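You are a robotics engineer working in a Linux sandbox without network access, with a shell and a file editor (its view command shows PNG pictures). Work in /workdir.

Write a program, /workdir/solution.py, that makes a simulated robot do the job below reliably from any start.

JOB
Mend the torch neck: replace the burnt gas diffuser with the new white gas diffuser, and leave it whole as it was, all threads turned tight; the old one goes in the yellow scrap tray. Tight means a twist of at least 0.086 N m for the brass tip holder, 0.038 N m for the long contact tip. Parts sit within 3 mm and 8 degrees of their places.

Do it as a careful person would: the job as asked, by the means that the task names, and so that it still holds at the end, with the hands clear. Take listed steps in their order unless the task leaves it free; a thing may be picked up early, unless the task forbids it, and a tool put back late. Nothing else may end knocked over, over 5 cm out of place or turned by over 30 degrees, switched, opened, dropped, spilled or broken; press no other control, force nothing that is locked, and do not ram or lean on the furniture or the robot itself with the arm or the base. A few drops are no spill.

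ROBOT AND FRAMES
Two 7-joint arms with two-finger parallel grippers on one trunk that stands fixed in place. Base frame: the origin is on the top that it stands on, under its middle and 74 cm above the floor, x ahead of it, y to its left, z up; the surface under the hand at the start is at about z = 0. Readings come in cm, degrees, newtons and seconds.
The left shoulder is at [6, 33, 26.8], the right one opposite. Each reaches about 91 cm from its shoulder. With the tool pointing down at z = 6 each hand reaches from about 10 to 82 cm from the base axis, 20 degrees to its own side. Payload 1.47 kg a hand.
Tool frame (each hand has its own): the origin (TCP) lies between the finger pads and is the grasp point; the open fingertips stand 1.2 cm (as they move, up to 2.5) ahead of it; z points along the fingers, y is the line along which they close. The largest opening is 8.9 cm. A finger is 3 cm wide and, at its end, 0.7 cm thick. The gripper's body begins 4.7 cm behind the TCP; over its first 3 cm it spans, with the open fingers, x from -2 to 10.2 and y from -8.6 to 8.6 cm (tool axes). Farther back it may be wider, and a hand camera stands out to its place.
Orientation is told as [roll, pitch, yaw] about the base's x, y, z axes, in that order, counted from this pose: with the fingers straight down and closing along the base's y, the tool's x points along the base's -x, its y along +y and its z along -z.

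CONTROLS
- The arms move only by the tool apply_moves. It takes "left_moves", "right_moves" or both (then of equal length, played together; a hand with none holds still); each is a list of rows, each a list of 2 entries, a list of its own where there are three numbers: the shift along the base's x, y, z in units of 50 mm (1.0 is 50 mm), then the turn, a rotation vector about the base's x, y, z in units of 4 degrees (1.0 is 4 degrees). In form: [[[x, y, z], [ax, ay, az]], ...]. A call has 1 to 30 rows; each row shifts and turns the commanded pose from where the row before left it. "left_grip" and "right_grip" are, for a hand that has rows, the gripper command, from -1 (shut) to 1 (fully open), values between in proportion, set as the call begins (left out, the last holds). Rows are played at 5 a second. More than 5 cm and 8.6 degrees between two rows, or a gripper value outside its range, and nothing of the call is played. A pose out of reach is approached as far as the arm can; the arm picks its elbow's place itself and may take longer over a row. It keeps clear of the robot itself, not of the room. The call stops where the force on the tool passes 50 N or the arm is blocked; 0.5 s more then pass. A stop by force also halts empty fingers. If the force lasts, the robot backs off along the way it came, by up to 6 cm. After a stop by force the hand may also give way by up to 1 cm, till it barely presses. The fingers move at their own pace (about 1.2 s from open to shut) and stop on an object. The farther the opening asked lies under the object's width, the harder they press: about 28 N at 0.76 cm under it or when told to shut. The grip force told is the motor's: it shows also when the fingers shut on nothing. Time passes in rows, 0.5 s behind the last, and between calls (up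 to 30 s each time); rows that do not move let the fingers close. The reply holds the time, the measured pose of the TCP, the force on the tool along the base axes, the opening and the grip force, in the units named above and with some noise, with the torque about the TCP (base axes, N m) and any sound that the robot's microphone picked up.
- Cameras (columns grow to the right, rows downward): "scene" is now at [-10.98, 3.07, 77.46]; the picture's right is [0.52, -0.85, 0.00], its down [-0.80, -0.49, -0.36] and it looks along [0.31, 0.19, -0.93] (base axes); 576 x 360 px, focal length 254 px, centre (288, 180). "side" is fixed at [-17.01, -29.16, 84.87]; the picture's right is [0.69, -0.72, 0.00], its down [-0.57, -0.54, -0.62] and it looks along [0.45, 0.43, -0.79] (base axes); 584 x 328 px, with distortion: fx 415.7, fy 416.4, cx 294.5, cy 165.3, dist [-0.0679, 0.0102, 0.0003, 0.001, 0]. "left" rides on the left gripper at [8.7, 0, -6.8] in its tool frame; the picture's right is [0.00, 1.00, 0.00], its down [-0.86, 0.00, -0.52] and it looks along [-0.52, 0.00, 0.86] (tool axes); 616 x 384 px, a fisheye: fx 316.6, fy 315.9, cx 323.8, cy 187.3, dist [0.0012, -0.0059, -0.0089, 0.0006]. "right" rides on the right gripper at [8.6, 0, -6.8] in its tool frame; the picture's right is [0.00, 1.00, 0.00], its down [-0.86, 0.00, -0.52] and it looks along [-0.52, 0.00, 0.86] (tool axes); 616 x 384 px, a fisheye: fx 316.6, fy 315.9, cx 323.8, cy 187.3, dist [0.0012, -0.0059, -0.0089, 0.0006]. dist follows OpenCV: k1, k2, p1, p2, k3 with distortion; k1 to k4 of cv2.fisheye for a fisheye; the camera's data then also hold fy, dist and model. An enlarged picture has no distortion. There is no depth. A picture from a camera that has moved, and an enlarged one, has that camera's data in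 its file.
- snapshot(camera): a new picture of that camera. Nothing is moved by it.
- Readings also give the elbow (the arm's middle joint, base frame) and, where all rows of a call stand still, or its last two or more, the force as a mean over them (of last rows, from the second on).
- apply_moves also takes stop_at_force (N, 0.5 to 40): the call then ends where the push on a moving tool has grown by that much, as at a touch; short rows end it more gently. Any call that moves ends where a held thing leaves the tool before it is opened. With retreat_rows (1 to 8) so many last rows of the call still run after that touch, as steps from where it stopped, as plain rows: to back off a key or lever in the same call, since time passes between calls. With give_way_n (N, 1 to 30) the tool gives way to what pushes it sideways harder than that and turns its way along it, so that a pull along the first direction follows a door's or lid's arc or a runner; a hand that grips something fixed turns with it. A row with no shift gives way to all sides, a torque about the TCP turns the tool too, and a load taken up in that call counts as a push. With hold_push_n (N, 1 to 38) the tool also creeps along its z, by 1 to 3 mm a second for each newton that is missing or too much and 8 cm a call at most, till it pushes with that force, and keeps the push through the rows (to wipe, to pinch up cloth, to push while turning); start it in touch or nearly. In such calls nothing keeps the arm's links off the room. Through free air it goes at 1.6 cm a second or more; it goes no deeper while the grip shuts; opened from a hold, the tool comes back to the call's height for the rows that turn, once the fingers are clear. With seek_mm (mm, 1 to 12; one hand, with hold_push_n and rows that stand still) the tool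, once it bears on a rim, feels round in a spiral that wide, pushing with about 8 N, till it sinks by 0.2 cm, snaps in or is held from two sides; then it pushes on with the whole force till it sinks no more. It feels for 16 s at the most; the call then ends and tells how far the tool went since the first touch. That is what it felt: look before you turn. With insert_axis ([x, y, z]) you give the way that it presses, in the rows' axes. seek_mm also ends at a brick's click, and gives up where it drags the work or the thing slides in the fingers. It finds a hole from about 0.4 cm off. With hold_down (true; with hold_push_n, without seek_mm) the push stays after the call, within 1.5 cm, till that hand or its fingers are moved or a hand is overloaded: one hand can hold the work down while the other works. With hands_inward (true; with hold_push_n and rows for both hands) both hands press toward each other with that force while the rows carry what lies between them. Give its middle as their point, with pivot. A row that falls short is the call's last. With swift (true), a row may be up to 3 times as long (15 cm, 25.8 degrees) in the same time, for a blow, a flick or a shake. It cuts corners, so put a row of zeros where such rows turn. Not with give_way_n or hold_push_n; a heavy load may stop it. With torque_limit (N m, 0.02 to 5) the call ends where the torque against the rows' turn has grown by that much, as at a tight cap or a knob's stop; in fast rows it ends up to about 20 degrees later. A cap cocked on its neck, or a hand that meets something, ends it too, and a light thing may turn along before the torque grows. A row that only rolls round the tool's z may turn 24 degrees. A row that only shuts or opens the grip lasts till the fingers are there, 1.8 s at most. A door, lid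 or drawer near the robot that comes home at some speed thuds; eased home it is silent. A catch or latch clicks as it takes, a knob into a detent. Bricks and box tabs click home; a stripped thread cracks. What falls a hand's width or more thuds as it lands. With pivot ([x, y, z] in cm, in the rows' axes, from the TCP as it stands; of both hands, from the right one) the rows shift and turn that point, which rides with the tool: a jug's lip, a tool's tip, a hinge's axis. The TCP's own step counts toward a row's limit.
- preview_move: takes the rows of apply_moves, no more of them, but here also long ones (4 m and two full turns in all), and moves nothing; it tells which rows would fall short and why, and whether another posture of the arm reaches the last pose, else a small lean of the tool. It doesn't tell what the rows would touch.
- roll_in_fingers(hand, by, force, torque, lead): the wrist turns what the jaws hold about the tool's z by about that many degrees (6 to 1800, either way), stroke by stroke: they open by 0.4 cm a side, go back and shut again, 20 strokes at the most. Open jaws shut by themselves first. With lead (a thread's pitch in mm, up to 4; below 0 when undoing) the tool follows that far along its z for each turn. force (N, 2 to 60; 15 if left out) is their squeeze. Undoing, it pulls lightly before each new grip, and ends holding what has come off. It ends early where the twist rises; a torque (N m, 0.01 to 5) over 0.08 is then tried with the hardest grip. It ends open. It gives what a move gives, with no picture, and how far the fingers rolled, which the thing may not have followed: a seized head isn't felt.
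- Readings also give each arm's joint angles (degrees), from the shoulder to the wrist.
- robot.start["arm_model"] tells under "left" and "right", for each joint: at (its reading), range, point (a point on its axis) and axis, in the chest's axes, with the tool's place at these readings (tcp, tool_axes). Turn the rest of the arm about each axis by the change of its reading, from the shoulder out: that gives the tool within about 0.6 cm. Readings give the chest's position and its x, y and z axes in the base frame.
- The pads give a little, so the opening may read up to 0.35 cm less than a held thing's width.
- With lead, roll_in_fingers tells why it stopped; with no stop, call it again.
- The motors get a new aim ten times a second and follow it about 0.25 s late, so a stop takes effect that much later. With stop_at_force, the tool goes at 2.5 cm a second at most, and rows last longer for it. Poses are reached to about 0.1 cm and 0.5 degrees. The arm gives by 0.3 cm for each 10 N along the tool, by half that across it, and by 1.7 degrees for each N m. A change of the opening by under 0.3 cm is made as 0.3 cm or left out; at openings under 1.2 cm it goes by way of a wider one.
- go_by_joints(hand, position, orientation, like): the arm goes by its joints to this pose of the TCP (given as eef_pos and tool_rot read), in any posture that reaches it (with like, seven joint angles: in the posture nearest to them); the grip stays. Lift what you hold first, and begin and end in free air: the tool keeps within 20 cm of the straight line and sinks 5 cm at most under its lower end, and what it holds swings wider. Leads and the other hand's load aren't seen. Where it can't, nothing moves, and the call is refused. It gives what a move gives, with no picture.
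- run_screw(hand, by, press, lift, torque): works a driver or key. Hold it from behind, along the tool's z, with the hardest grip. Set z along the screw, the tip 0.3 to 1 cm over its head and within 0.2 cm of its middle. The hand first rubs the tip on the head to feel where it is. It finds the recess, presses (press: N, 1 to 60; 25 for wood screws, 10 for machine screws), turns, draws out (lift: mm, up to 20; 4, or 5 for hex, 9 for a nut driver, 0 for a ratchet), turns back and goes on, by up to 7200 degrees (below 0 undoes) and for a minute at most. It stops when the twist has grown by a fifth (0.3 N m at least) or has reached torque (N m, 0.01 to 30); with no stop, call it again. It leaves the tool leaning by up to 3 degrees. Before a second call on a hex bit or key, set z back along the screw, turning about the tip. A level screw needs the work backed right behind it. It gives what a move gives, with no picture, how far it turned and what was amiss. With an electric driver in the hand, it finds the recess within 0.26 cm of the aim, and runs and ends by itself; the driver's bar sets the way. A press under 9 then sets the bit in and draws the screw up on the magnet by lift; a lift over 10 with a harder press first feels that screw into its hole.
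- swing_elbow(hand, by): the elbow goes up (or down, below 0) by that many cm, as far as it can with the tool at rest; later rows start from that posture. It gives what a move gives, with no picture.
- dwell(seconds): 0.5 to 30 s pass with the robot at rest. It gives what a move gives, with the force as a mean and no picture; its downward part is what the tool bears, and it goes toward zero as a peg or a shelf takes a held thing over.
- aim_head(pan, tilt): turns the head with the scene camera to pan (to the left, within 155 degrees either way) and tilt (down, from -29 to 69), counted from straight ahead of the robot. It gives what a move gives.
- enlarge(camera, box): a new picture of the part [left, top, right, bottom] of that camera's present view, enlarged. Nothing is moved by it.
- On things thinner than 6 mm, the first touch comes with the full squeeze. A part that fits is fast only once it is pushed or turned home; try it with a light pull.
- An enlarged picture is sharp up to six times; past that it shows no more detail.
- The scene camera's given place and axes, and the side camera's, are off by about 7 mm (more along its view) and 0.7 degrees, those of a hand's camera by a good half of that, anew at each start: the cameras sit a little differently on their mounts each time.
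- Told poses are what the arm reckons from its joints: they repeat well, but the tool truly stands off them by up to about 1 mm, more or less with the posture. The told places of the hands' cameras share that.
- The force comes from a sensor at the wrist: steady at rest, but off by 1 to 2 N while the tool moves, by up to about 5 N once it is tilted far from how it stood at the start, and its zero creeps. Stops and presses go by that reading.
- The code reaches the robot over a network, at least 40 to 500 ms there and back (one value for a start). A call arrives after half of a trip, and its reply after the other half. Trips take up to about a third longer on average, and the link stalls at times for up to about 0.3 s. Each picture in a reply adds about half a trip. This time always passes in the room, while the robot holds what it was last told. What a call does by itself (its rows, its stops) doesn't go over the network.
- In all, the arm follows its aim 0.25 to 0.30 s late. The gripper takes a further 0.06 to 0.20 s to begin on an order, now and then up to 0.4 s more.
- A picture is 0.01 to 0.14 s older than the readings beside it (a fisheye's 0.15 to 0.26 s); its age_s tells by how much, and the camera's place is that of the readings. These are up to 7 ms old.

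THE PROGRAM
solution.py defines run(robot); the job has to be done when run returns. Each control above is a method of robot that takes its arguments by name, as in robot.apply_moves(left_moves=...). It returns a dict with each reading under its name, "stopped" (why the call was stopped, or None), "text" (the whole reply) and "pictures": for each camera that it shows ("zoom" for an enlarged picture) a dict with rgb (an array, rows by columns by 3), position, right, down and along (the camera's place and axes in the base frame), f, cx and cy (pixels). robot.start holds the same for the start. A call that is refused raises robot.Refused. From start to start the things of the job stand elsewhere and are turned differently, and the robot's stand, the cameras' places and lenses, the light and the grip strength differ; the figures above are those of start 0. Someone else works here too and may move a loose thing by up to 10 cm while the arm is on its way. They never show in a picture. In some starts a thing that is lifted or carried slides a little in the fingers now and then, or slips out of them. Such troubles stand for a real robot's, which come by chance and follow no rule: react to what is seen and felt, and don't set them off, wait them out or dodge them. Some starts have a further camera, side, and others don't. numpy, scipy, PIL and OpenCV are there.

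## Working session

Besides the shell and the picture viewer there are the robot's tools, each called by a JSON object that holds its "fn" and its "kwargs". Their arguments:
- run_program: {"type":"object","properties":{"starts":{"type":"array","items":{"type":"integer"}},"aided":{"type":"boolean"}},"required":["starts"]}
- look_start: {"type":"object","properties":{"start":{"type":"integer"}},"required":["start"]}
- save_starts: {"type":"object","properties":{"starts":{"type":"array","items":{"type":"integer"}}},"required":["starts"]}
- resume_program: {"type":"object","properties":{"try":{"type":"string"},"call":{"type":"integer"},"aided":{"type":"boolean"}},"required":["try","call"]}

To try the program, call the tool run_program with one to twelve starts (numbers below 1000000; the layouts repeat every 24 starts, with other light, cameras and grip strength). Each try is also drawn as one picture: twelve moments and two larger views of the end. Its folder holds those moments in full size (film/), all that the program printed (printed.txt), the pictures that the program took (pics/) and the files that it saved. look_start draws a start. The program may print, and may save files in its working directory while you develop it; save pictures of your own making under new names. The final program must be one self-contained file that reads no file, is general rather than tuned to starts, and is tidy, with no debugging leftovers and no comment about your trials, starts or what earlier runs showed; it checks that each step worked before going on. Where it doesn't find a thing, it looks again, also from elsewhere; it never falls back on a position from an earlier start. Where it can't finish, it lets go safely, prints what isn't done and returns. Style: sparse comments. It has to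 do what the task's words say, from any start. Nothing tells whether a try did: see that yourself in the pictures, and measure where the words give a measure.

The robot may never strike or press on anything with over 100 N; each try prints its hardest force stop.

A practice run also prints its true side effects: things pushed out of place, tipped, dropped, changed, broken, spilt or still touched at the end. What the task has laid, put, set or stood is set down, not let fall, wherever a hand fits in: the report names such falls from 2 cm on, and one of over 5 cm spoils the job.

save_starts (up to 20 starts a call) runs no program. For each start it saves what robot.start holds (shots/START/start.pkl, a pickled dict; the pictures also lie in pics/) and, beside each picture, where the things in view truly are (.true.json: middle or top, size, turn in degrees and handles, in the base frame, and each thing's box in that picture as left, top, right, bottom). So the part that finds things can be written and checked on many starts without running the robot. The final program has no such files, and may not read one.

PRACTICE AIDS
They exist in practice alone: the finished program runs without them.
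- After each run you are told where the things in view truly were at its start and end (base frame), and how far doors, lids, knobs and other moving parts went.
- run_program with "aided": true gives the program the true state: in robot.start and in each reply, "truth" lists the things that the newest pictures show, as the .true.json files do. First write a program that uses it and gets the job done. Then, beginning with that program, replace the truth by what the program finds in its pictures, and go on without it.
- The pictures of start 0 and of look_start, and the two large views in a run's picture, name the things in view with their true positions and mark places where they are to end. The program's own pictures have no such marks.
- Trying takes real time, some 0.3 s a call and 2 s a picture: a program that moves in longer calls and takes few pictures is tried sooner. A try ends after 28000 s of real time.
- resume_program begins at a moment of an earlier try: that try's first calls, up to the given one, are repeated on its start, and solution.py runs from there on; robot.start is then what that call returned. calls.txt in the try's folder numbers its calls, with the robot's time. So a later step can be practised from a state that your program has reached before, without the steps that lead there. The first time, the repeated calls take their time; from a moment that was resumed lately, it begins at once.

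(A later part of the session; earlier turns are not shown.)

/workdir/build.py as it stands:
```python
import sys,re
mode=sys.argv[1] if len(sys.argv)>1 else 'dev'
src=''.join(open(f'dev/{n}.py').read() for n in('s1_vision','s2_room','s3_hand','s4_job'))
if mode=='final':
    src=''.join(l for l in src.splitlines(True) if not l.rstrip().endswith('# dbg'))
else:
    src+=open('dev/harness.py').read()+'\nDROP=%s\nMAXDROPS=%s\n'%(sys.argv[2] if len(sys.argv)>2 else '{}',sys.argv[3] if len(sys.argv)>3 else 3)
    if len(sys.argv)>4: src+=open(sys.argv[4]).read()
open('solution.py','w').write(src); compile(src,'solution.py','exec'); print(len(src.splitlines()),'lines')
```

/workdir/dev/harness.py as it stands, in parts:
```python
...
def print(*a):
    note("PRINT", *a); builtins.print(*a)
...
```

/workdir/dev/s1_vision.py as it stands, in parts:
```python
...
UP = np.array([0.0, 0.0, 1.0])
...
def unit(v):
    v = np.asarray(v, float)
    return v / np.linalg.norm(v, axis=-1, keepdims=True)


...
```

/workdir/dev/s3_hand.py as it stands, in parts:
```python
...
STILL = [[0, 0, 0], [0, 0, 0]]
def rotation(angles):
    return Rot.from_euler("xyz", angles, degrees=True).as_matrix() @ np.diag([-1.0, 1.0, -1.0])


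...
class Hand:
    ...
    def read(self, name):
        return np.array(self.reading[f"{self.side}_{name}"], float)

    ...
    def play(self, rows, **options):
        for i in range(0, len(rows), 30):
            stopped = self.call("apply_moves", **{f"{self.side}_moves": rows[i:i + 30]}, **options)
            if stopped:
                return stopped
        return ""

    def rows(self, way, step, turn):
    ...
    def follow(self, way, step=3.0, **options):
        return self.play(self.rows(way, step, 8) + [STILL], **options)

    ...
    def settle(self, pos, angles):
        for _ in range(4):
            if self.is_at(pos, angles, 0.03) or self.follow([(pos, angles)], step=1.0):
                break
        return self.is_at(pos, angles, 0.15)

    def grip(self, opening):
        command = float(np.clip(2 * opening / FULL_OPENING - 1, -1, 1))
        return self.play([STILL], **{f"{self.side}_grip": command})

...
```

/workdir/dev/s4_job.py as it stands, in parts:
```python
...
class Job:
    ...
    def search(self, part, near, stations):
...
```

```bash
cd /workdir; python3 - <<'E'
import pickle
d=pickle.load(open('shots/23/start.pkl','rb'))
import pprint
pprint.pprint(d['arm_model']['left'],width=200)
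print(d['left_joint angles'],d['left_eef_pos'])
for s in range(24):
    d=pickle.load(open(f'shots/{s}/start.pkl','rb'))
    print(s,d['left_eef_pos'],d['left_tool_rot'],d['left_joint angles'],d['right_eef_pos'],d['chest position'])
E
```

```text
{'at': [-31.37, -21.99, 13.76, 120.15, 5.13, 81.24, 160.66],
 'axis': [[0.0, 0.0, -1.0], [-0.5205, 0.8539, 0.0], [0.3197, 0.1949, -0.9273], [-0.3172, 0.9442, 0.0891], [-0.9326, -0.3276, 0.1514], [-0.3313, 0.9435, 0.0006], [-0.0007, -0.0009, 1.0]],
 'point': [[6.0, 33.0, 0.0], [6.0, 33.0, 0.0], [-3.37, 27.29, 27.17], [1.32, 28.68, 29.08], [34.6, 39.63, 31.53], [34.6, 39.63, 31.53], [41.77, 42.16, 21.83]],
 'range': [[-175.0, 175.0], [-116.0, 118.0], [-175.0, 175.0], [-3.0, 181.0], [-175.0, 175.0], [-95.0, 178.0], [-175.0, 175.0]],
 'slides': [False, False, False, False, False, False, False],
 'tcp': [41.78, 42.17, 6.85],
 'tool_axes': [[-1.0, -0.0002, -0.0007], [-0.0002, 1.0, 0.0009], [0.0007, 0.0009, -1.0]]}
[-31.4, -22.0, 13.8, 120.2, 5.1, 81.2, 160.7] [41.78, 42.2, 33.66]
0 [25.15, 68.16, 37.18] [0.0, 0.0, 0.0] [-81.9, -15.3, 17.1, 108.4, 4.5, 86.3, 114.4] [46.25, -0.03, 34.38] [0.01, 0.01, 26.79]
1 [37.52, 11.26, 41.01] [0.0, 0.0, 0.1] [49.3, -16.6, -11.8, 103.5, -3.4, 92.8, -142.0] [35.56, -16.33, 43.11] [-0.01, 0.01, 26.8]
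2 [38.7, 5.44, 30.16] [-0.1, 0.1, 0.1] [35.3, -10.0, 4.3, 115.5, 0.9, 74.4, -140.6] [35.38, -29.87, 40.47] [-0.01, -0.0, 26.8]
3 [40.18, 36.24, 42.81] [0.0, 0.0, 0.1] [80.7, -48.2, -45.1, 102.9, -34.6, 111.3, -147.1] [46.23, -1.91, 35.1] [0.01, 0.01, 26.8]
4 [38.24, 8.54, 34.5] [0.0, 0.0, 0.0] [43.4, -14.4, -5.3, 112.7, -1.3, 81.7, -141.6] [33.62, -20.09, 40.78] [-0.01, 0.01, 26.79]
5 [32.62, 32.93, 40.84] [0.0, 0.0, 0.3] [60.0, -49.9, -30.0, 118.3, -23.5, 106.1, -147.0] [52.76, -8.27, 36.43] [-0.02, -0.01, 26.8]
6 [37.27, 12.06, 42.16] [0.0, -0.1, 0.1] [62.9, -18.7, -22.5, 102.2, -7.1, 95.1, -139.1] [35.9, -15.71, 39.25] [0.0, 0.01, 26.8]
7 [36.83, 13.32, 35.32] [0.0, 0.0, 0.0] [52.7, -22.7, -15.9, 117.7, -6.1, 84.2, -141.4] [33.21, -20.74, 40.58] [0.01, -0.01, 26.78]
8 [36.24, 14.79, 41.82] [0.0, 0.0, 0.0] [65.6, -24.4, -24.9, 106.4, -10.0, 95.8, -138.3] [38.83, -25.12, 33.37] [0.02, 0.0, 26.8]
9 [36.54, 14.05, 38.16] [0.0, 0.0, 0.0] [66.7, -25.2, -26.1, 113.1, -10.8, 89.9, -137.1] [33.48, -20.29, 40.23] [-0.02, 0.01, 26.81]
10 [31.94, 2.64, 38.29] [0.0, 0.0, 0.0] [40.2, -14.5, 7.9, 106.4, 2.0, 88.0, -132.3] [33.12, -32.27, 37.14] [0.0, -0.01, 26.81]
11 [39.07, 3.01, 30.13] [0.0, 0.0, 0.0] [36.2, -6.4, 5.7, 111.9, 0.6, 74.5, -138.3] [33.31, -32.09, 38.34] [-0.02, -0.0, 26.78]
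12 [37.3, 27.36, 33.83] [0.0, 0.0, 0.0] [72.1, -46.6, -39.8, 125.6, -27.8, 93.0, -139.3] [38.18, -8.71, 34.6] [-0.01, 0.01, 26.79]
13 [36.92, 13.01, 40.92] [0.0, 0.0, 0.1] [51.5, -19.8, -14.3, 106.2, -4.8, 93.0, -142.2] [38.51, -25.64, 34.62] [-0.0, 0.01, 26.79]
14 [38.4, 7.68, 33.75] [0.0, 0.0, 0.1] [41.4, -13.1, -3.0, 112.7, -0.7, 80.4, -141.3] [35.84, -15.75, 40.14] [0.01, -0.0, 26.81]
15 [37.9, 9.79, 33.94] [0.0, 0.0, 0.0] [38.1, -16.3, -1.7, 115.4, -0.5, 80.9, -143.5] [32.8, -21.5, 38.3] [-0.01, 0.01, 26.8]
16 [37.09, 12.65, 33.8] [0.0, 0.0, 0.1] [46.2, -21.1, -10.6, 119.5, -3.9, 81.3, -143.0] [35.25, -17.09, 36.52] [-0.01, 0.01, 26.8]
17 [38.18, 8.43, 38.35] [0.1, 0.0, 0.0] [42.8, -13.3, -4.6, 105.3, -1.1, 88.0, -141.6] [44.17, -25.16, 34.25] [-0.01, 0.0, 26.8]
18 [36.36, 14.44, 38.45] [0.0, 0.1, 0.0] [63.0, -25.1, -23.5, 113.1, -9.7, 90.3, -138.5] [35.82, -15.77, 33.01] [-0.01, 0.01, 26.8]
19 [37.68, 10.69, 35.7] [0.0, 0.0, 0.0] [49.7, -17.8, -12.0, 113.5, -3.7, 84.0, -141.3] [39.54, -23.98, 32.78] [0.0, -0.01, 26.81]
20 [36.45, 14.4, 33.32] [-0.1, 0.0, 0.1] [53.7, -25.1, -17.7, 122.7, -7.5, 81.4, -141.1] [43.39, -26.25, 36.07] [-0.0, -0.0, 26.79]
21 [31.28, 23.59, 41.41] [0.0, -0.1, 0.1] [66.2, -43.6, -24.7, 117.6, -17.2, 102.6, -136.1] [38.91, -4.22, 41.93] [-0.02, -0.01, 26.78]
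22 [38.79, 5.34, 33.58] [0.1, 0.0, 0.0] [36.9, -9.7, 3.0, 109.6, 0.5, 80.1, -140.3] [39.43, -39.81, 42.22] [0.0, 0.01, 26.82]
23 [41.78, 42.2, 33.66] [0.1, 0.0, 0.0] [-31.4, -22.0, 13.8, 120.2, 5.1, 81.2, 160.7] [39.12, -1.25, 41.49] [-0.01, -0.0, 26.82]
```

```bash
cd /workdir; cat > dev/x1.py <<'E'
def fk(robot, side, q):
    m = robot.start["arm_model"][side]
    R, p = np.array(m["tool_axes"], float).T, np.array(m["tcp"], float)
    for i in range(6, -1, -1):
        T = Rot.from_rotvec(unit(m["axis"][i]) * (q[i] - m["at"][i]), degrees=True).as_matrix()
        p = m["point"][i] + T @ (p - m["point"][i]); R = T @ R
    return p + robot.start["chest position"], Rot.from_matrix(R @ np.diag([-1., 1, -1])).as_euler("xyz", degrees=True)
def run(robot):
    hand = Hand(robot, "right")
    print(fk(robot, "left", robot.start["left_joint angles"]), robot.start["left_eef_pos"], robot.start["left_tool_rot"])
    hand.follow([(np.array([22, 10, 22.]), np.array([0, 0, -20.]))])
    tip = np.array([16.8, 22.4, 1.4])
    for q in ([-48, -5, -6], [0, 0, -55], [45, 0, -100], [90, 0, -145], [-100, 0, 45], [-140, 0, 85], [-175, 0, 120], [-135, 25, 70], [-90, 20, 20], [45, -25, -110]):
        q = q + [100, 0, 84, 160]
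        p, o = fk(robot, "left", q)
        try:
            r = robot.go_by_joints(hand="left", position=p.tolist(), orientation=o.tolist(), like=q)
        except robot.Refused as e:
            print("refused", q, p, e); continue
        hand.reading = r
        out = []
        for yaw in range(40, -240, -30):
            a = np.array([0, 0, yaw]); pos = tip - rotation(a)[:, 2] * 2.55
            t = robot.preview_move(right_moves=hand.rows([(hand.pos, a), (pos + 8 * UP, a), (pos, a)], 400, 170))["text"]
            m = re.search(r"short by ([0-9.]+)", t)
            out.append(m[1] if m else "Y")
            if yaw == -20: tt = t
        print(q[:3], p.round(), r["left_joint angles"], " ".join(out), tt[-130:])
E
python3 build.py dev "{}" 0 dev/x1.py
```

```text
1395 lines
```

{"fn": "resume_program", "kwargs": {"try": "017_start23", "call": 159}}

```text
start 23: the program ran to its end; ended at 375 s after 111 calls; force stops 0; side effects: none; picture: runs/019_start23/film.png
truly, at the start (base frame, cm): white gas diffuser middle [16.9, 22.5, 1.9], turned -84.0 degrees; long contact tip middle [19.5, 8.0, 12.9], turned -90.0 degrees; push-on nozzle middle [19.5, 8.0, 10.5], turned -90.0 degrees; scrap tray top [18.6, -13.6, 0.4], turned -78.0 degrees; contact tip box middle [48.5, 40.0, 1.4], turned -90.0 degrees; leaflet middle [42.9, 7.1, 12.8], turned -106.0 degrees; gas nozzle box middle [56.5, 40.0, 1.8], turned -90.0 degrees; drive roller box middle [64.5, 40.0, 1.6], turned -90.0 degrees; orange spatter blanket middle [19.4, 58.9, 2.3], its own corners [[17.6, 60.0, 0.1], [14.7, 45.6, 2.7], [19.0, 57.9, 6.7], [26.9, 74.5, 0.6]], 24% lying open
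truly, at the end (base frame, cm): white gas diffuser middle [16.9, 22.5, 1.9], turned -84.0 degrees; red insulating washer middle [36.7, -42.2, 0.3], turned 162.0 degrees; brass tip holder middle [51.9, -29.8, 0.8], turned -140.0 degrees; long contact tip middle [51.9, -29.8, 2.6], turned -140.0 degrees; push-on nozzle middle [37.7, -27.9, 4.0], turned -173.0 degrees; burnt gas diffuser middle [18.7, -13.9, 1.4], turned -125.0 degrees; scrap tray top [18.6, -13.6, 0.4], turned -78.0 degrees; torch neck stand middle [19.5, 8.0, 5.6], turned -90.0 degrees; blanket weight middle [27.3, 78.5, 2.3], turned -90.0 degrees; blanket weight middle [20.1, 79.3, 2.3], turned -90.0 degrees; leaflet middle [42.9, 7.1, 12.8], turned -106.0 degrees; spares board middle [16.9, 22.5, 0.9], turned -84.0 degrees; blanket weight middle [12.8, 78.5, 2.3], turned -90.0 degrees; weight rack middle [16.5, 87.5, 0.9], turned -90.0 degrees; orange spatter blanket middle [19.4, 58.9, 2.3], its own corners [[17.6, 60.0, 0.1], [14.7, 45.6, 2.7], [19.0, 57.9, 6.7], [26.9, 74.5, 0.6]], 24% lying open; blanket weight middle [5.6, 79.3, 2.3], turned -90.0 degrees
72]), array([-0.091,  0.215, 35.423])) [31.99, 69.96, 35.98] [-0.1, 0.2, 35.5]
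[-48, -5, -6] [33. 70. 37.] [-48.1, -5.0, -6.0, 100.0, 0.1, 84.1, 159.8] 4.6 4.8 6.0 12.5 10.7 4.8 5.8 5.2 5.2 5.8 s; no clear posture reaches the last pose from here; it does with the tool turned by [5.0, 14.0, 0.0] degrees about the base axes)
[0, 0, -55] [32. 71. 33.] [-10.0, 0.0, -44.9, 100.0, -0.1, 84.0, 160.1] 0.4 1.7 9.8 10.3 1.2 2.2 0.5 1.4 1.4 0.5 s; no clear posture reaches the last pose from here; it does with the tool turned by [5.0, 14.0, 0.0] degrees about the base axes)
[45, 0, -100] [32. 71. 33.] [-10.1, -0.1, -44.9, 100.0, -0.1, 84.0, 160.1] 0.4 1.7 9.8 10.3 1.2 2.2 0.5 1.4 1.4 0.5 s; no clear posture reaches the last pose from here; it does with the tool turned by [5.0, 14.0, 0.0] degrees about the base axes)
[90, 0, -145] [32. 71. 33.] [-10.1, -0.1, -44.9, 100.0, -0.1, 84.0, 160.1] 0.4 1.7 9.8 10.3 1.2 2.2 0.5 1.4 1.4 0.5 s; no clear posture reaches the last pose from here; it does with the tool turned by [5.0, 14.0, 0.0] degrees about the base axes)
[-100, 0, 45] [32. 71. 33.] [-10.1, -0.1, -44.9, 100.0, -0.1, 84.0, 160.1] 0.4 1.7 9.8 10.3 1.2 2.2 0.5 1.4 1.4 0.5 s; no clear posture reaches the last pose from here; it does with the tool turned by [5.0, 14.0, 0.0] degrees about the base axes)
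[-140, 0, 85] [32. 71. 33.] [-10.1, -0.1, -44.9, 100.0, -0.1, 84.0, 160.1] 0.4 1.7 9.8 10.3 1.2 2.2 0.5 1.4 1.4 0.5 s; no clear posture reaches the last pose from here; it does with the tool turned by [5.0, 14.0, 0.0] degrees about the base axes)
[-175, 0, 120] [32. 71. 33.] [-10.1, -0.1, -44.9, 100.0, -0.1, 84.0, 160.1] 0.4 1.7 9.8 10.3 1.2 2.2 0.5 1.4 1.4 0.5 s; no clear posture reaches the last pose from here; it does with the tool turned by [5.0, 14.0, 0.0] degrees about the base axes)
[-135, 25, 70] [25. 76. 25.] [-131.5, 21.4, 64.5, 100.1, 3.5, 84.0, 157.0] Y Y 0.9 2.6 Y Y Y Y Y Y s; no clear posture reaches the last pose from here; it does with the tool turned by [5.0, 14.0, 0.0] degrees about the base axes)
[-90, 20, 20] [22. 76. 17.] [-86.6, 19.6, 16.1, 100.0, 1.1, 84.0, 159.2] Y Y 1.0 4.1 7.4 Y Y 0.4 Y Y s; no clear posture reaches the last pose from here; it does with the tool turned by [5.0, 14.0, 0.0] degrees about the base axes)
[45, -25, -110] [25. 76. 25.] [44.7, -25.1, -109.6, 100.1, -0.2, 84.0, 160.2] Y Y 0.8 2.6 Y Y Y Y Y Y s; no clear posture reaches the last pose from here; it does with the tool turned by [5.0, 14.0, 0.0] degrees about the base axes)
```

```bash
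cd /workdir; cat > dev/ik.py <<'E'
import pickle, numpy as np
from scipy.spatial.transform import Rotation as Rot
from scipy.optimize import least_squares
d=pickle.load(open('shots/23/start.pkl','rb'))
def fk(side,q):
    m=d['arm_model'][side]
    R,p=np.array(m['tool_axes'],float).T,np.array(m['tcp'],float)
    for i in range(6,-1,-1):
        a=np.array(m['axis'][i]);T=Rot.from_rotvec(a/np.linalg.norm(a)*(q[i]-m['at'][i]),degrees=True).as_matrix()
        p=m['point'][i]+T@(p-m['point'][i]);R=T@R
    return p+d['chest position'],Rot.from_matrix(R@np.diag([-1.,1,-1])).as_euler('xyz',degrees=True)
if __name__=='__main__':
  for j1,j2 in((45,-35),(55,-40)):
    for P in((32,66,38),(34,60,40)):
        def f(x):
            p,o=fk('left',[j1,j2,*x,0]);return np.r_[p-P,o[:2]]
        r=least_squares(f,[-90,100,-30,90]);q=[j1,j2,*r.x,0];print(np.round(q),fk('left',q),r.cost)
E
python3 dev/ik.py
```

```text
[ 45. -35. -68.  95. -32.  99.   0.] (array([33.7685797 , 67.00687679, 38.70696587]), array([ 9.63209011e-02, -9.65032450e-01, -1.56375312e+02])) 2.791020555772216
[ 45. -35. -59.  97. -30. 102.   0.] (array([35.87244858, 60.72463871, 40.81758605]), array([ 9.21124110e-02, -9.67521427e-01, -1.64607947e+02])) 2.8220971510943933
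[ 55. -40. -70.  89. -38. 105.   0.] (array([35.00803183, 67.50688296, 39.44858648]), array([   0.19311087,   -1.62472031, -160.5430363 ])) 8.047181235138542
[ 55. -40. -61.  93. -36. 107.   0.] (array([36.80435241, 60.87976613, 41.43463767]), array([ 1.65046160e-01, -1.44119625e+00, -1.69494316e+02])) 6.400426499876979
```

```bash
cd /workdir; grep -il "crack" runs/*/printed.txt runs/*/log.txt 2>/dev/null; grep -h "N m" runs/*/printed.txt runs/*/log.txt | grep -v torque_ | cut -c1-230 | sort | uniq -c | sort -rn | head -40; ls runs | tr '\n' ' '; ls -la --time-style=full-iso runs/017_start1 runs/017_start23 | head -30
```

```text
      1 screw t 424.9 [24.47, 7.97, 12.81] [-0.5, 0.0, -117.6] F [0.3, 0.3, 0.4] T [-0.06, 0.04, -0.01] w 2.44 0.1 stop it turns too hard, or the strokes slip, at about 0.24 N m ['fingers rolled: 1116.0', 'strokes: 9']
      1 roll t 329.8 [24.48, -1.98, 12.93] [0.3, -0.6, -120.6] F [0.0, 0.0, 0.2] T [0.02, -0.01, -0.01] w 2.45 0.1 stop it turns too hard, or the strokes slip, at about 0.22 N m ['fingers rolled: 805.0', 'strokes: 8', 'stopped: it turns t
      1 [ 44]   roll it turns too hard, or the strokes slip, at about 0.13 N m [-0.05   0.113 14.64 ] [   0.1    0.4 -181. ] 1.67 stopped: it turns too hard, or the strokes slip, at about 0.13 N m
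      1 [ 43]   roll it turns too hard, or the strokes slip, at about 0.22 N m [-0.06   0.093 12.95 ] [   0.3    0.3 -162.3] 2.45 stopped: it turns too hard, or the strokes slip, at about 0.22 N m
003_start1 004_start1 005_start1 006_start1 007_start1 008_start1 009_start1 010_start1 011_start0 011_start2 011_start3 011_start4 011_start5 011_start6 012_start0 012_start2 012_start3 012_start4 012_start5 012_start6 012_start7 012_start8 013_start1 014_start10 014_start11 014_start12 014_start13 014_start14 014_start15 014_start16 014_start17 014_start18 014_start2 014_start5 014_start9 015_start1 015_start16 015_start9 016_start0 016_start10 016_start11 016_start13 016_start17 016_start2 016_start21 016_start22 016_start23 016_start3 016_start5 016_start7 017_start1 017_start23 018_start23 019_start23 runs/017_start1:
total 1644
drwxr-xr-x  4 agent agent    4096 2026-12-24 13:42:49.583750532 +0000 .
drwxr-xr-x 56 agent agent    4096 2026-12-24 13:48:18.743764416 +0000 ..
-rw-r--r--  1 agent agent    7407 1970-01-01 00:00:00.000000000 +0000 calls.txt
drwxr-xr-x  2 agent agent    4096 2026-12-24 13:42:49.555750531 +0000 film
-rw-r--r--  1 agent agent 1572170 1970-01-01 00:00:00.000000000 +0000 film.png
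-rw-r--r--  1 agent agent   10225 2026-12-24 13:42:36.215749969 +0000 log.txt
drwxr-xr-x  2 agent agent    4096 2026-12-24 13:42:36.208807800 +0000 pics
-rw-r--r--  1 agent agent     119 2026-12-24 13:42:36.215749969 +0000 printed.txt
-rw-r--r--  1 agent agent   67281 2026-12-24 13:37:55.040707173 +0000 solution.py

runs/017_start23:
total 1604
drwxr-xr-x  4 agent agent    4096 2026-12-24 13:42:02.471748545 +0000 .
drwxr-xr-x 56 agent agent    4096 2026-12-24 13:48:18.743764416 +0000 ..
-rw-r--r--  1 agent agent    9876 1970-01-01 00:00:00.000000000 +0000 calls.txt
drwxr-xr-x  2 agent agent    4096 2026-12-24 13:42:02.363748541 +0000 film
-rw-r--r--  1 agent agent 1508563 1970-01-01 00:00:00.000000000 +0000 film.png
-rw-r--r--  1 agent agent   23031 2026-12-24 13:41:52.235748114 +0000 log.txt
drwxr-xr-x  2 agent agent    4096 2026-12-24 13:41:52.228498803 +0000 pics
-rw-r--r--  1 agent agent     882 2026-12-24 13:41:52.235748114 +0000 printed.txt
-rw-r--r--  1 agent agent   67281 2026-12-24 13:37:54.615483049 +0000 solution.py
```

```bash
cd /workdir; awk '$2>495 && $2<630' runs/017_start1/calls.txt | tr '\n' ';'; cat > dev/x1.py <<'E'
def run(robot):
    h = Hand(robot, "right"); N = np.array([24.53, -2.07, 0])
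    def at(z): 
        h.settle(N + z * UP, h.angles * (0, 0, 1))
    def breakaway(z, label):
        h.grip(2.6); at(z); h.grip(0); t0 = h.read("wrist_torque")[2]; out = []
        for i in range(12):
            h.play([[[0, 0, 0], [0, 0, 0.25]], STILL, STILL]); out.append(round(h.read("wrist_torque")[2] - t0, 3))
        print(label, h.opening, out); h.grip(2.6)
    def roll(**k):
        r = robot.roll_in_fingers(hand="right", **k); h.reading = r
        print(k, r["time_s"], [l for l in r["text"].split("\n") if l.startswith(("heard", "stopped", "fingers", "strokes"))])
    h.grip(2.6); at(19); 
    breakaway(14.72, "as found")
    for f in (14, 20):
        roll(by=200, force=f, lead=1.0); breakaway(14.72, "after %d" % f)
    for f in (30, 45, 60):
        at(14.72); roll(by=200, force=f, lead=1.0)
    breakaway(14.72, "after 60")
    for f in (30, 45, 60):
        h.grip(2.8); at(13.0); roll(by=200, force=f, lead=1.25)
    h.grip(3); at(22)
E
python3 build.py dev "{}" 0 dev/x1.py
```

```text
247 502.2 s roll_in_fingers;248 503.2 s apply_moves;249 505.1 s apply_moves;250 505.3 s preview_move;251 510.3 s apply_moves;252 510.4 s enlarge;253 511.8 s apply_moves;254 512.8 s apply_moves;255 513.9 s apply_moves;256 514.9 s apply_moves;257 515.9 s apply_moves;258 518.8 s apply_moves;259 519.8 s apply_moves;260 520.8 s apply_moves;261 521.9 s apply_moves;262 522.9 s apply_moves;263 563.4 s roll_in_fingers;264 564.4 s apply_moves;265 566.1 s apply_moves;266 566.3 s preview_move;267 572.1 s apply_moves;268 573.1 s apply_moves;269 574.2 s apply_moves;270 575.2 s apply_moves;271 576.3 s apply_moves;272 577.3 s apply_moves;273 580.2 s apply_moves;274 581.2 s apply_moves;275 582.2 s apply_moves;276 583.3 s apply_moves;277 584.4 s apply_moves;278 612.4 s roll_in_fingers;279 613.6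 s apply_moves;280 615.2 s apply_moves;281 615.5 s preview_move;282 621.1 s apply_moves;283 621.4 s preview_move;284 625.8 s apply_moves;285 626.0 s enlarge;286 627.5 s apply_moves;287 627.9 s preview_move;288 629.4 s apply_moves;289 629.5 s enlarge;1389 lines
```

{"fn": "resume_program", "kwargs": {"try": "017_start1", "call": 251}}

```text
start 1: the program ran to its end; ended at 770 s after 121 calls; force stops 0; side effects: none; picture: runs/020_start1/film.png
truly, at the start (base frame, cm): white gas diffuser middle [28.6, 15.2, 1.9], turned -93.0 degrees; long contact tip middle [24.5, -2.0, 12.9], turned -90.0 degrees; push-on nozzle middle [24.5, -2.0, 10.5], turned -90.0 degrees; scrap tray top [25.9, -17.6, 0.4], turned -110.0 degrees; leaflet middle [48.4, -2.9, 12.8], turned -86.0 degrees; spares board middle [28.6, 15.2, 0.9], turned -93.0 degrees; yellow scrap tray middle [25.9, -17.6, 1.4], turned -110.0 degrees; torch neck stand middle [24.5, -2.0, 5.6], turned -90.0 degrees
truly, at the end (base frame, cm): white gas diffuser middle [24.5, -2.0, 8.7], turned -79.0 degrees; red insulating washer middle [24.5, -2.1, 10.0], turned -90.0 degrees; brass tip holder middle [24.5, -2.0, 11.1], turned -52.0 degrees; long contact tip middle [24.5, -2.0, 12.9], turned -43.0 degrees; push-on nozzle middle [37.6, -38.8, 4.0], turned -177.0 degrees; burnt gas diffuser middle [25.9, -17.8, 1.4], turned -131.0 degrees; scrap tray top [25.9, -17.6, 0.4], turned -110.0 degrees; torch neck stand middle [24.5, -2.0, 5.6], turned -90.0 degrees; yellow scrap tray middle [25.9, -17.6, 1.4], turned -110.0 degrees; leaflet middle [48.4, -2.9, 12.8], turned -86.0 degrees; spares board middle [28.5, 15.2, 0.9], turned -93.0 degrees; blanket weight middle [32.3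, 68.5, 2.3], turned -90.0 degrees; blanket weight middle [25.1, 69.3, 2.3], turned -90.0 degrees; blanket weight middle [17.8, 68.5, 2.3], turned -90.0 degrees; weight rack middle [21.5, 77.5, 0.9], turned -90.0 degrees; blanket weight middle [10.6, 69.3, 2.3], turned -90.0 degrees
as found 0.99 [np.float64(0.0), np.float64(0.01), np.float64(0.01), np.float64(0.01), np.float64(0.0), np.float64(0.0), np.float64(0.0), np.float64(0.0), np.float64(0.0), np.float64(-0.01), np.float64(0.0), np.float64(-0.01)]
{'by': 200, 'force': 14, 'lead': 1.0} 548.1 ['fingers rolled: 200.0', 'strokes: 2']
after 14 0.99 [np.float64(-0.01), np.float64(0.0), np.float64(-0.02), np.float64(-0.01), np.float64(-0.01), np.float64(-0.02), np.float64(-0.02), np.float64(-0.01), np.float64(-0.01), np.float64(-0.01), np.float64(-0.01), np.float64(-0.01)]
{'by': 200, 'force': 20, 'lead': 1.0} 588.9 ['fingers rolled: 200.0', 'strokes: 3']
after 20 0.99 [np.float64(0.01), np.float64(0.02), np.float64(0.01), np.float64(0.01), np.float64(0.01), np.float64(0.01), np.float64(0.01), np.float64(0.01), np.float64(0.01), np.float64(0.02), np.float64(0.01), np.float64(0.01)]
{'by': 200, 'force': 30, 'lead': 1.0} 633.8 ['fingers rolled: 200.0', 'strokes: 3']
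{'by': 200, 'force': 45, 'lead': 1.0} 656.1 ['fingers rolled: 200.0', 'strokes: 3']
{'by': 200, 'force': 60, 'lead': 1.0} 679.0 ['fingers rolled: 200.0', 'strokes: 3']
after 60 0.99 [np.float64(-0.03), np.float64(-0.02), np.float64(-0.02), np.float64(-0.03), np.float64(-0.03), np.float64(-0.02), np.float64(-0.02), np.float64(-0.02), np.float64(-0.02), np.float64(-0.02), np.float64(-0.02), np.float64(-0.02)]
{'by': 200, 'force': 30, 'lead': 1.25} 720.0 ['fingers rolled: 17.0', 'strokes: 2', 'stopped: it turns too hard, or the strokes slip, at about 0.27 N m']
{'by': 200, 'force': 45, 'lead': 1.25} 738.8 ['fingers rolled: 27.0', 'strokes: 2', 'stopped: it turns too hard, or the strokes slip, at about 0.22 N m']
{'by': 200, 'force': 60, 'lead': 1.25} 762.5 ['fingers rolled: 200.0', 'strokes: 2']
```

```bash
cd /workdir; cat > dev/x1.py <<'E'
def run(robot):
    h = Hand(robot, "right"); N = np.array([24.53, -2.07, 0])
    def at(z): 
        h.settle(N + z * UP, h.angles * (0, 0, 1))
    def truth():
        t = {x["name"]: x for x in robot.snapshot(camera="right")["truth"]}
        return [(t[n]["turn"] if "turn" in t[n] else t[n], t[n]["centre"][2]) for n in ("long contact tip", "brass tip holder") if n in t]
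    def twist(step, n, label):
        t0 = h.read("wrist_torque")[2]; out = []
        for i in range(n):
            h.play([[[0, 0, 0], [0, 0, step / 4]], STILL, STILL]); out.append(float(round(h.read("wrist_torque")[2] - t0, 3)))
        print(label, h.opening, h.read("gripper_force"), h.read("tool_rot")[2], out, truth())
    def roll(**k):
        r = robot.roll_in_fingers(hand="right", **k); h.reading = r
        print(k, r["time_s"], [l for l in r["text"].split("\n") if l.startswith(("heard", "stopped", "fingers", "strokes"))], truth())
    print([x for x in robot.snapshot(camera="right")["truth"] if "tip" in x["name"]])
    h.grip(2.6); at(19); at(14.72); h.grip(0); print(truth())
    twist(-1, 10, "tighten"); twist(-4, 8, "tighten"); twist(-8, 8, "tighten")
    h.grip(2.6); print(truth()); h.grip(0)
    twist(1, 8, "loosen"); twist(4, 8, "loosen"); twist(-4, 14, "tighten")
    h.grip(3); at(22)
E
python3 build.py dev "{}" 0 dev/x1.py
```

```text
1388 lines
```

{"fn": "resume_program", "kwargs": {"try": "017_start1", "call": 251, "aided": true}}

```text
start 1: the program ran to its end; ended at 603 s after 82 calls; force stops 0; side effects: none; picture: runs/021_start1/film.png
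truly, at the start (base frame, cm): white gas diffuser middle [28.6, 15.2, 1.9], turned -93.0 degrees; long contact tip middle [24.5, -2.0, 12.9], turned -90.0 degrees; push-on nozzle middle [24.5, -2.0, 10.5], turned -90.0 degrees; scrap tray top [25.9, -17.6, 0.4], turned -110.0 degrees; leaflet middle [48.4, -2.9, 12.8], turned -86.0 degrees; spares board middle [28.6, 15.2, 0.9], turned -93.0 degrees; yellow scrap tray middle [25.9, -17.6, 1.4], turned -110.0 degrees; torch neck stand middle [24.5, -2.0, 5.6], turned -90.0 degrees
truly, at the end (base frame, cm): white gas diffuser middle [24.5, -2.0, 8.7], turned -80.0 degrees; red insulating washer middle [24.6, -2.0, 10.0], turned -90.0 degrees; brass tip holder middle [24.5, -2.0, 11.1], turned -53.0 degrees; long contact tip middle [24.5, -2.0, 12.9], turned -53.0 degrees; push-on nozzle middle [37.6, -38.8, 4.0], turned -177.0 degrees; burnt gas diffuser middle [25.9, -17.8, 1.4], turned -131.0 degrees; scrap tray top [25.9, -17.6, 0.4], turned -110.0 degrees; torch neck stand middle [24.5, -2.0, 5.6], turned -90.0 degrees; yellow scrap tray middle [25.9, -17.6, 1.4], turned -110.0 degrees; leaflet middle [48.4, -2.9, 12.8], turned -86.0 degrees; spares board middle [28.5, 15.2, 0.9], turned -93.0 degrees; blanket weight middle [32.3, 68.5, 2.3], turned -90.0 degrees; blanket weight middle [25.1, 69.3, 2.3], turned -90.0 degrees; blanket weight middle [17.8, 68.5, 2.3], turned -90.0 degrees; weight rack middle [21.5, 77.5, 0.9], turned -90.0 degrees; blanket weight middle [10.6, 69.3, 2.3], turned -90.0 degrees
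.09, 0.09, 0.09, 0.09, 0.09, 0.09, 0.06] [({'name': 'long contact tip', 'centre': [24.5, -2.0, 12.9], 'size': [1.0, 1.0, 2.9], 'yaw': -53.0, 'tilt': 0, 'foot_top_z': [11.4, 14.3]}, 12.9), ({'name': 'brass tip holder', 'centre': [24.5, -2.0, 11.1], 'size': [1.6, 1.6, 1.6], 'yaw': -53.0, 'tilt': 0, 'foot_top_z': [10.3, 11.9]}, 11.1)]
tighten 0.99 28.0 -52.6 [0.02, 0.02, 0.04, 0.02, 0.01, 0.02, 0.02, 0.02] [({'name': 'long contact tip', 'centre': [24.5, -2.0, 12.9], 'size': [1.0, 1.0, 2.9], 'yaw': -54.0, 'tilt': 0, 'foot_top_z': [11.4, 14.3]}, 12.9), ({'name': 'brass tip holder', 'centre': [24.5, -2.0, 11.1], 'size': [1.6, 1.6, 1.6], 'yaw': -54.0, 'tilt': 0, 'foot_top_z': [10.3, 11.9]}, 11.1)]
tighten 0.99 28.1 -116.4 [-0.01, 0.0, 0.0, 0.0, 0.02, 0.01, 0.02, 0.02] [({'name': 'long contact tip', 'centre': [24.5, -2.0, 12.9], 'size': [1.0, 1.0, 2.9], 'yaw': -54.0, 'tilt': 0, 'foot_top_z': [11.4, 14.3]}, 12.9), ({'name': 'brass tip holder', 'centre': [24.5, -2.0, 11.1], 'size': [1.6, 1.6, 1.6], 'yaw': -54.0, 'tilt': 0, 'foot_top_z': [10.3, 11.9]}, 11.1)]
[({'name': 'long contact tip', 'centre': [24.5, -2.0, 12.9], 'size': [1.0, 1.0, 2.9], 'yaw': -54.0, 'tilt': 0, 'foot_top_z': [11.4, 14.3]}, 12.9), ({'name': 'brass tip holder', 'centre': [24.5, -2.0, 11.1], 'size': [1.6, 1.6, 1.6], 'yaw': -54.0, 'tilt': 0, 'foot_top_z': [10.3, 11.9]}, 11.1)]
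loosen 0.99 28.0 -108.9 [-0.03, -0.04, -0.05, -0.03, -0.03, -0.04, -0.03, -0.04] [({'name': 'long contact tip', 'centre': [24.5, -2.0, 12.9], 'size': [1.0, 1.0, 2.9], 'yaw': -49.0, 'tilt': 0, 'foot_top_z': [11.4, 14.3]}, 12.9), ({'name': 'brass tip holder', 'centre': [24.5, -2.0, 11.1], 'size': [1.6, 1.6, 1.6], 'yaw': -53.0, 'tilt': 0, 'foot_top_z': [10.3, 11.9]}, 11.1)]
loosen 0.99 28.2 -76.7 [0.01, 0.02, 0.02, 0.02, 0.02, 0.03, 0.03, 0.03] [({'name': 'long contact tip', 'centre': [24.5, -2.0, 12.9], 'size': [1.0, 1.0, 2.9], 'yaw': -17.0, 'tilt': 0, 'foot_top_z': [11.4, 14.3]}, 12.9), ({'name': 'brass tip holder', 'centre': [24.5, -2.0, 11.1], 'size': [1.6, 1.6, 1.6], 'yaw': -53.0, 'tilt': 0, 'foot_top_z': [10.3, 11.9]}, 11.1)]
tighten 0.99 27.6 -132.5 [-0.01, 0.02, 0.0, 0.01, 0.03, 0.04, 0.04, 0.05, 0.05, 0.07, 0.05, 0.05, 0.06, 0.06] [({'name': 'long contact tip', 'centre': [24.5, -2.0, 12.9], 'size': [1.0, 1.0, 2.9], 'yaw': -53.0, 'tilt': 0, 'foot_top_z': [11.4, 14.3]}, 12.9), ({'name': 'brass tip holder', 'centre': [24.5, -2.0, 11.1], 'size': [1.6, 1.6, 1.6], 'yaw': -53.0, 'tilt': 0, 'foot_top_z': [10.3, 11.9]}, 11.1)]
```

```bash
cd /workdir; cut -c1-130 runs/021_start1/printed.txt; grep -n "stopped\|heard" runs/021_start1/printed.txt | head
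```

```text
[{'name': 'brass tip holder', 'centre': [24.5, -2.0, 11.1], 'size': [1.6, 1.6, 1.6], 'yaw': -52.0, 'tilt': 0, 'foot_top_z': [10.3,
[({'name': 'long contact tip', 'centre': [24.5, -2.0, 12.9], 'size': [1.0, 1.0, 2.9], 'yaw': -51.0, 'tilt': 0, 'foot_top_z': [11.4
tighten 0.99 28.0 -20.6 [0.09, 0.09, 0.1, 0.09, 0.09, 0.09, 0.09, 0.09, 0.09, 0.06] [({'name': 'long contact tip', 'centre': [24.5
tighten 0.99 28.0 -52.6 [0.02, 0.02, 0.04, 0.02, 0.01, 0.02, 0.02, 0.02] [({'name': 'long contact tip', 'centre': [24.5, -2.0, 12.
tighten 0.99 28.1 -116.4 [-0.01, 0.0, 0.0, 0.0, 0.02, 0.01, 0.02, 0.02] [({'name': 'long contact tip', 'centre': [24.5, -2.0, 12.9
[({'name': 'long contact tip', 'centre': [24.5, -2.0, 12.9], 'size': [1.0, 1.0, 2.9], 'yaw': -54.0, 'tilt': 0, 'foot_top_z': [11.4
loosen 0.99 28.0 -108.9 [-0.03, -0.04, -0.05, -0.03, -0.03, -0.04, -0.03, -0.04] [({'name': 'long contact tip', 'centre': [24.5, -
loosen 0.99 28.2 -76.7 [0.01, 0.02, 0.02, 0.02, 0.02, 0.03, 0.03, 0.03] [({'name': 'long contact tip', 'centre': [24.5, -2.0, 12.9
tighten 0.99 27.6 -132.5 [-0.01, 0.02, 0.0, 0.01, 0.03, 0.04, 0.04, 0.05, 0.05, 0.07, 0.05, 0.05, 0.06, 0.06] [({'name': 'long con
```

```bash
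cd /workdir; cat > dev/x1.py <<'E'
def run(robot):
    h = Hand(robot, "right"); N = np.array([24.53, -2.07, 0])
    def at(z): 
        h.settle(N + z * UP, h.angles * (0, 0, 1))
    def truth():
        t = {x["name"]: x for x in robot.snapshot(camera="right")["truth"]}
        return [t[n]["yaw"] for n in ("long contact tip", "brass tip holder") if n in t]
    def tq():
        v = []
        for _ in range(2):
            h.play([STILL] * 5); v.append(h.read("wrist_torque")[2])
        return np.mean(v)
    def twist(step, n, label):
        out = []
        for i in range(n):
            h.play([[[0, 0, 0], [0, 0, step / 4]], STILL]); out.append(int(round(1000 * (tq() - Z[0]))))
        print(label, step, h.read("tool_rot")[2], out, h.read("contact_force"), truth())
    def regrip():
        h.grip(2.6); at(14.72); Z[0] = (tq() + tq()) / 2; h.grip(0); print("gripped", round(tq() - Z[0], 3), h.read("contact_force"), truth())
    Z = [0]
    h.grip(2.6); at(19); print([h.play([STILL] * 5) or h.read("wrist_torque")[2] for _ in range(6)], [h.play([STILL]) or h.read("wrist_torque")[2] for _ in range(6)])
    regrip()
    twist(0.2, 12, "loosen"); twist(2, 6, "loosen"); twist(-2, 14, "tighten")
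    regrip()
    twist(0.2, 12, "loosen"); twist(2, 6, "loosen")
    h.grip(3); at(22)
E
python3 build.py dev "{}" 0 dev/x1.py
```

```text
1393 lines
```

{"fn": "resume_program", "kwargs": {"try": "017_start1", "call": 251, "aided": true}}

```text
start 1: the program ran to its end; ended at 789 s after 201 calls; force stops 0; side effects: none; picture: runs/022_start1/film.png
truly, at the start (base frame, cm): white gas diffuser middle [28.6, 15.2, 1.9], turned -93.0 degrees; long contact tip middle [24.5, -2.0, 12.9], turned -90.0 degrees; push-on nozzle middle [24.5, -2.0, 10.5], turned -90.0 degrees; scrap tray top [25.9, -17.6, 0.4], turned -110.0 degrees; leaflet middle [48.4, -2.9, 12.8], turned -86.0 degrees; spares board middle [28.6, 15.2, 0.9], turned -93.0 degrees; yellow scrap tray middle [25.9, -17.6, 1.4], turned -110.0 degrees; torch neck stand middle [24.5, -2.0, 5.6], turned -90.0 degrees
truly, at the end (base frame, cm): white gas diffuser middle [24.5, -2.0, 8.7], turned -79.0 degrees; red insulating washer middle [24.5, -2.1, 10.0], turned -89.0 degrees; brass tip holder middle [24.5, -2.0, 11.1], turned -49.0 degrees; long contact tip middle [24.5, -2.0, 12.9], turned -38.0 degrees; push-on nozzle middle [37.6, -38.8, 4.0], turned -177.0 degrees; burnt gas diffuser middle [25.9, -17.8, 1.4], turned -131.0 degrees; scrap tray top [25.9, -17.6, 0.4], turned -110.0 degrees; torch neck stand middle [24.5, -2.0, 5.6], turned -90.0 degrees; yellow scrap tray middle [25.9, -17.6, 1.4], turned -110.0 degrees; leaflet middle [48.4, -2.9, 12.8], turned -86.0 degrees; spares board middle [28.5, 15.2, 0.9], turned -93.0 degrees; blanket weight middle [32.3, 68.5, 2.3], turned -90.0 degrees; blanket weight middle [25.1, 69.3, 2.3], turned -90.0 degrees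; blanket weight middle [17.8, 68.5, 2.3], turned -90.0 degrees; weight rack middle [21.5, 77.5, 0.9], turned -90.0 degrees; blanket weight middle [10.6, 69.3, 2.3], turned -90.0 degrees
[np.float64(-0.01), np.float64(-0.01), np.float64(-0.01), np.float64(-0.01), np.float64(-0.01), np.float64(-0.01)] [np.float64(-0.01), np.float64(-0.01), np.float64(-0.01), np.float64(-0.01), np.float64(-0.02), np.float64(-0.01)]
gripped -0.015 [0.8 2.9 0.3] [-51.0, -52.0]
loosen 0.2 -8.3 [-5, -5, 0, 0, 0, 5, -10, 5, 5, -5, -5, -5] [1.5 2.9 0.3] [-51.0, -51.0]
loosen 2 3.6 [5, -10, -10, -15, -10, -10] [1.8 2.8 0.1] [-41.0, -50.0]
tighten -2 -24.3 [35, 35, 25, 10, 20, 40, 30, 45, 40, 30, 25, 25, 35, 35] [ 0.7 -0.6  0.3] [-51.0, -51.0]
gripped 0.003 [ 0.1 -0.3  0.3] [-51.0, -51.0]
loosen 0.2 -22.4 [8, 3, -12, -8, -12, -8, -2, -17, -8, -17, -12, -8] [0.1 0.3 0.5] [-50.0, -51.0]
loosen 2 -10.1 [-23, -17, -23, -17, -12, -12] [0.1 0.3 0.3] [-38.0, -49.0]
```

```bash
cd /workdir; head -1 runs/021_start1/printed.txt; awk '$2>70 && $2<100' runs/017_start1/calls.txt | tr '\n' ';'; cat > dev/x1.py <<'E'
def run(robot):
    h = Hand(robot, "right"); N = np.array([24.53, -2.07, 0])
    def at(z): 
        h.settle(N + z * UP, h.angles * (0, 0, 1))
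    def truth():
        t = {x["name"]: x for x in robot.snapshot(camera="right")["truth"]}
        return [t[n]["yaw"] for n in ("long contact tip", "brass tip holder") if n in t]
    def probe(sign, limits, label, step=1.0):
        out = []
        for lim in limits:
            y0 = h.read("tool_rot")[2]
            s = h.play([[[0, 0, 0], [0, 0, sign * step / 4]]] * int(12 / step), torque_limit=lim)
            out.append((lim, "stop" if s else "free", float(round(h.read("tool_rot")[2] - y0, 1)), float(h.read("wrist_torque")[2])))
            if not s: break
            if sign > 0 or True:
                h.grip(2.6); h.grip(0)
        print(label, out, truth())
    def regrip(z=14.72):
        h.grip(2.6); at(z); h.grip(0)
    def roll(**k):
        r = robot.roll_in_fingers(hand="right", **k); h.reading = r
        print(k, [l for l in r["text"].split("\n") if l.startswith(("heard", "stopped", "fingers", "strokes"))], truth())
    L = (0.02, 0.03, 0.04, 0.05, 0.06, 0.08, 0.1, 0.13, 0.16, 0.2)
    h.grip(2.6); at(19); probe(1, L[:2], "air")
    regrip(); probe(1, L, "as found loosen")
    regrip(); h.play([[[0, 0, 0], [0, 0, -0.5]]] * 20); print("twisted", h.read("wrist_torque"), truth())
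    regrip(); probe(1, L, "after twist loosen")
    regrip(); probe(-1, (0.04, 0.04, 0.06, 0.08, 0.1, 0.13, 0.16), "tighten")
    regrip(); probe(1, L, "after probe loosen")
    h.grip(2.6); roll(by=200, force=30, lead=1.0, torque=0.09)
    regrip(); probe(1, L, "after roll loosen")
    regrip(13.05); probe(1, L[4:], "holder as found")
    h.grip(3); at(22)
E
python3 build.py dev "{}" 0 dev/x1.py
```

```text
[{'name': 'brass tip holder', 'centre': [24.5, -2.0, 11.1], 'size': [1.6, 1.6, 1.6], 'yaw': -52.0, 'tilt': 0, 'foot_top_z': [10.3, 11.9]}, {'name': 'long contact tip', 'centre': [24.5, -2.0, 12.9], 'size': [1.0, 1.0, 2.9], 'yaw': -52.0, 'tilt': 0, 'foot_top_z': [11.4, 14.3]}]
51 72.3 s apply_moves;52 72.4 s enlarge;53 75.3 s apply_moves;54 76.4 s apply_moves;55 77.4 s apply_moves;56 79.5 s apply_moves;57 79.7 s enlarge;58 80.0 s preview_move;59 84.5 s apply_moves;60 84.6 s enlarge;61 85.9 s apply_moves;62 89.2 s apply_moves;63 90.2 s apply_moves;64 91.3 s apply_moves;65 92.3 s apply_moves;66 93.4 s apply_moves;1400 lines
```

{"fn": "resume_program", "kwargs": {"try": "017_start1", "call": 59, "aided": true}}

```text
start 1: the program ran to its end; ended at 283 s after 139 calls; force stops 0; side effects: none; picture: runs/023_start1/film.png
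truly, at the start (base frame, cm): white gas diffuser middle [28.6, 15.2, 1.9], turned -93.0 degrees; long contact tip middle [24.5, -2.0, 12.9], turned -90.0 degrees; push-on nozzle middle [24.5, -2.0, 10.5], turned -90.0 degrees; scrap tray top [25.9, -17.6, 0.4], turned -110.0 degrees; leaflet middle [48.4, -2.9, 12.8], turned -86.0 degrees; spares board middle [28.6, 15.2, 0.9], turned -93.0 degrees; yellow scrap tray middle [25.9, -17.6, 1.4], turned -110.0 degrees; torch neck stand middle [24.5, -2.0, 5.6], turned -90.0 degrees
truly, at the end (base frame, cm): white gas diffuser middle [28.6, 15.2, 1.9], turned -93.0 degrees; red insulating washer middle [24.5, -2.0, 10.0], turned -90.0 degrees; brass tip holder middle [24.5, -2.0, 11.1], turned -79.0 degrees; long contact tip middle [24.5, -2.0, 12.9], turned -65.0 degrees; push-on nozzle middle [37.6, -38.8, 4.0], turned -177.0 degrees; burnt gas diffuser middle [24.5, -2.0, 8.7], turned -90.0 degrees; scrap tray top [25.9, -17.6, 0.4], turned -110.0 degrees; torch neck stand middle [24.5, -2.0, 5.6], turned -90.0 degrees; yellow scrap tray middle [25.9, -17.6, 1.4], turned -110.0 degrees; leaflet middle [48.4, -2.9, 12.8], turned -86.0 degrees; spares board middle [28.6, 15.2, 0.9], turned -93.0 degrees; blanket weight middle [32.3, 68.5, 2.3], turned -90.0 degrees; blanket weight middle [25.1, 69.3, 2.3], turned -90.0 degrees; blanket weight middle [17.8, 68.5, 2.3], turned -90.0 degrees; weight rack middle [21.5, 77.5, 0.9], turned -90.0 degrees; blanket weight middle [10.6, 69.3, 2.3], turned -90.0 degrees
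air [(0.02, 'free', 12.3, -0.01)] [-90.0, -90.0]
as found loosen [(0.02, 'stop', 0.3, 0.03), (0.03, 'stop', 0.2, 0.04), (0.04, 'stop', 0.7, 0.04), (0.05, 'free', 11.7, -0.02)] [-77.0, -77.0]
twisted [0.05 0.02 0.05] [-93.0, -93.0]
after twist loosen [(0.02, 'stop', 0.2, 0.02), (0.03, 'stop', 0.7, 0.04), (0.04, 'stop', 0.7, 0.02), (0.05, 'stop', 0.7, 0.04), (0.06, 'stop', 1.2, -0.01), (0.08, 'free', 12.1, -0.04)] [-78.0, -92.0]
tighten [(0.04, 'stop', -0.8, -0.04), (0.04, 'stop', -7.6, -0.03), (0.06, 'free', -11.7, 0.05)] [-93.0, -93.0]
after probe loosen [(0.02, 'stop', 0.3, 0.04), (0.03, 'stop', 0.3, 0.04), (0.04, 'stop', 0.3, 0.0), (0.05, 'stop', 0.7, 0.02), (0.06, 'stop', 0.9, 0.03), (0.08, 'free', 11.8, -0.04)] [-81.0, -91.0]
{'by': 200, 'force': 30, 'lead': 1.0, 'torque': 0.09} ['fingers rolled: 17.0', 'strokes: 2', 'stopped: the twist at the wrist rose to the torque asked for'] [-91.0, -93.0]
after roll loosen [(0.02, 'stop', 0.2, 0.03), (0.03, 'stop', 0.3, 0.03), (0.04, 'stop', 0.4, -0.01), (0.05, 'stop', 0.7, 0.04), (0.06, 'stop', 0.9, 0.04), (0.08, 'free', 11.7, -0.06)] [-77.0, -91.0]
holder as found [(0.06, 'stop', 0.3, 0.06), (0.08, 'stop', 1.0, 0.1), (0.1, 'stop', 1.8, 0.11), (0.13, 'stop', 3.6, 0.08), (0.16, 'free', 11.7, -0.05)] [-65.0, -79.0]
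```

```bash
cd /workdir; python3 - <<'E'
s=open('dev/x1.py').read()
s=s[:s.index('    h.grip(2.6); at(19); probe')]
s+='''    def wait(n):
        h.grip(2.6)
        for _ in range(n): robot.dwell(seconds=30)
    def twist():
        regrip(); z = h.read("wrist_torque")[2]; out = []
        for _ in range(2):
            h.play([[[0, 0, 0], [0, 0, -1]]] * 6); out.append(round(h.read("wrist_torque")[2] - z, 2))
        print("twisted", z, out, truth())
    h.grip(2.6); at(19)
    regrip(); probe(1, (0.04, 0.06, 0.08, 0.1), "as found loosen")
    twist(); wait(5)
    regrip(); probe(1, (0.06, 0.08, 0.1, 0.13), "waited loosen")
    twist(); 
    regrip(); probe(1, (0.06, 0.08, 0.1, 0.13), "at once loosen")
    twist(); wait(2)
    regrip(13.05); probe(1, (0.13, 0.16, 0.2, 0.25), "holder")
    h.grip(3); at(22)
'''
open('dev/x1.py','w').write(s)
E
python3 build.py dev "{}" 0 dev/x1.py
```

```text
1407 lines
```

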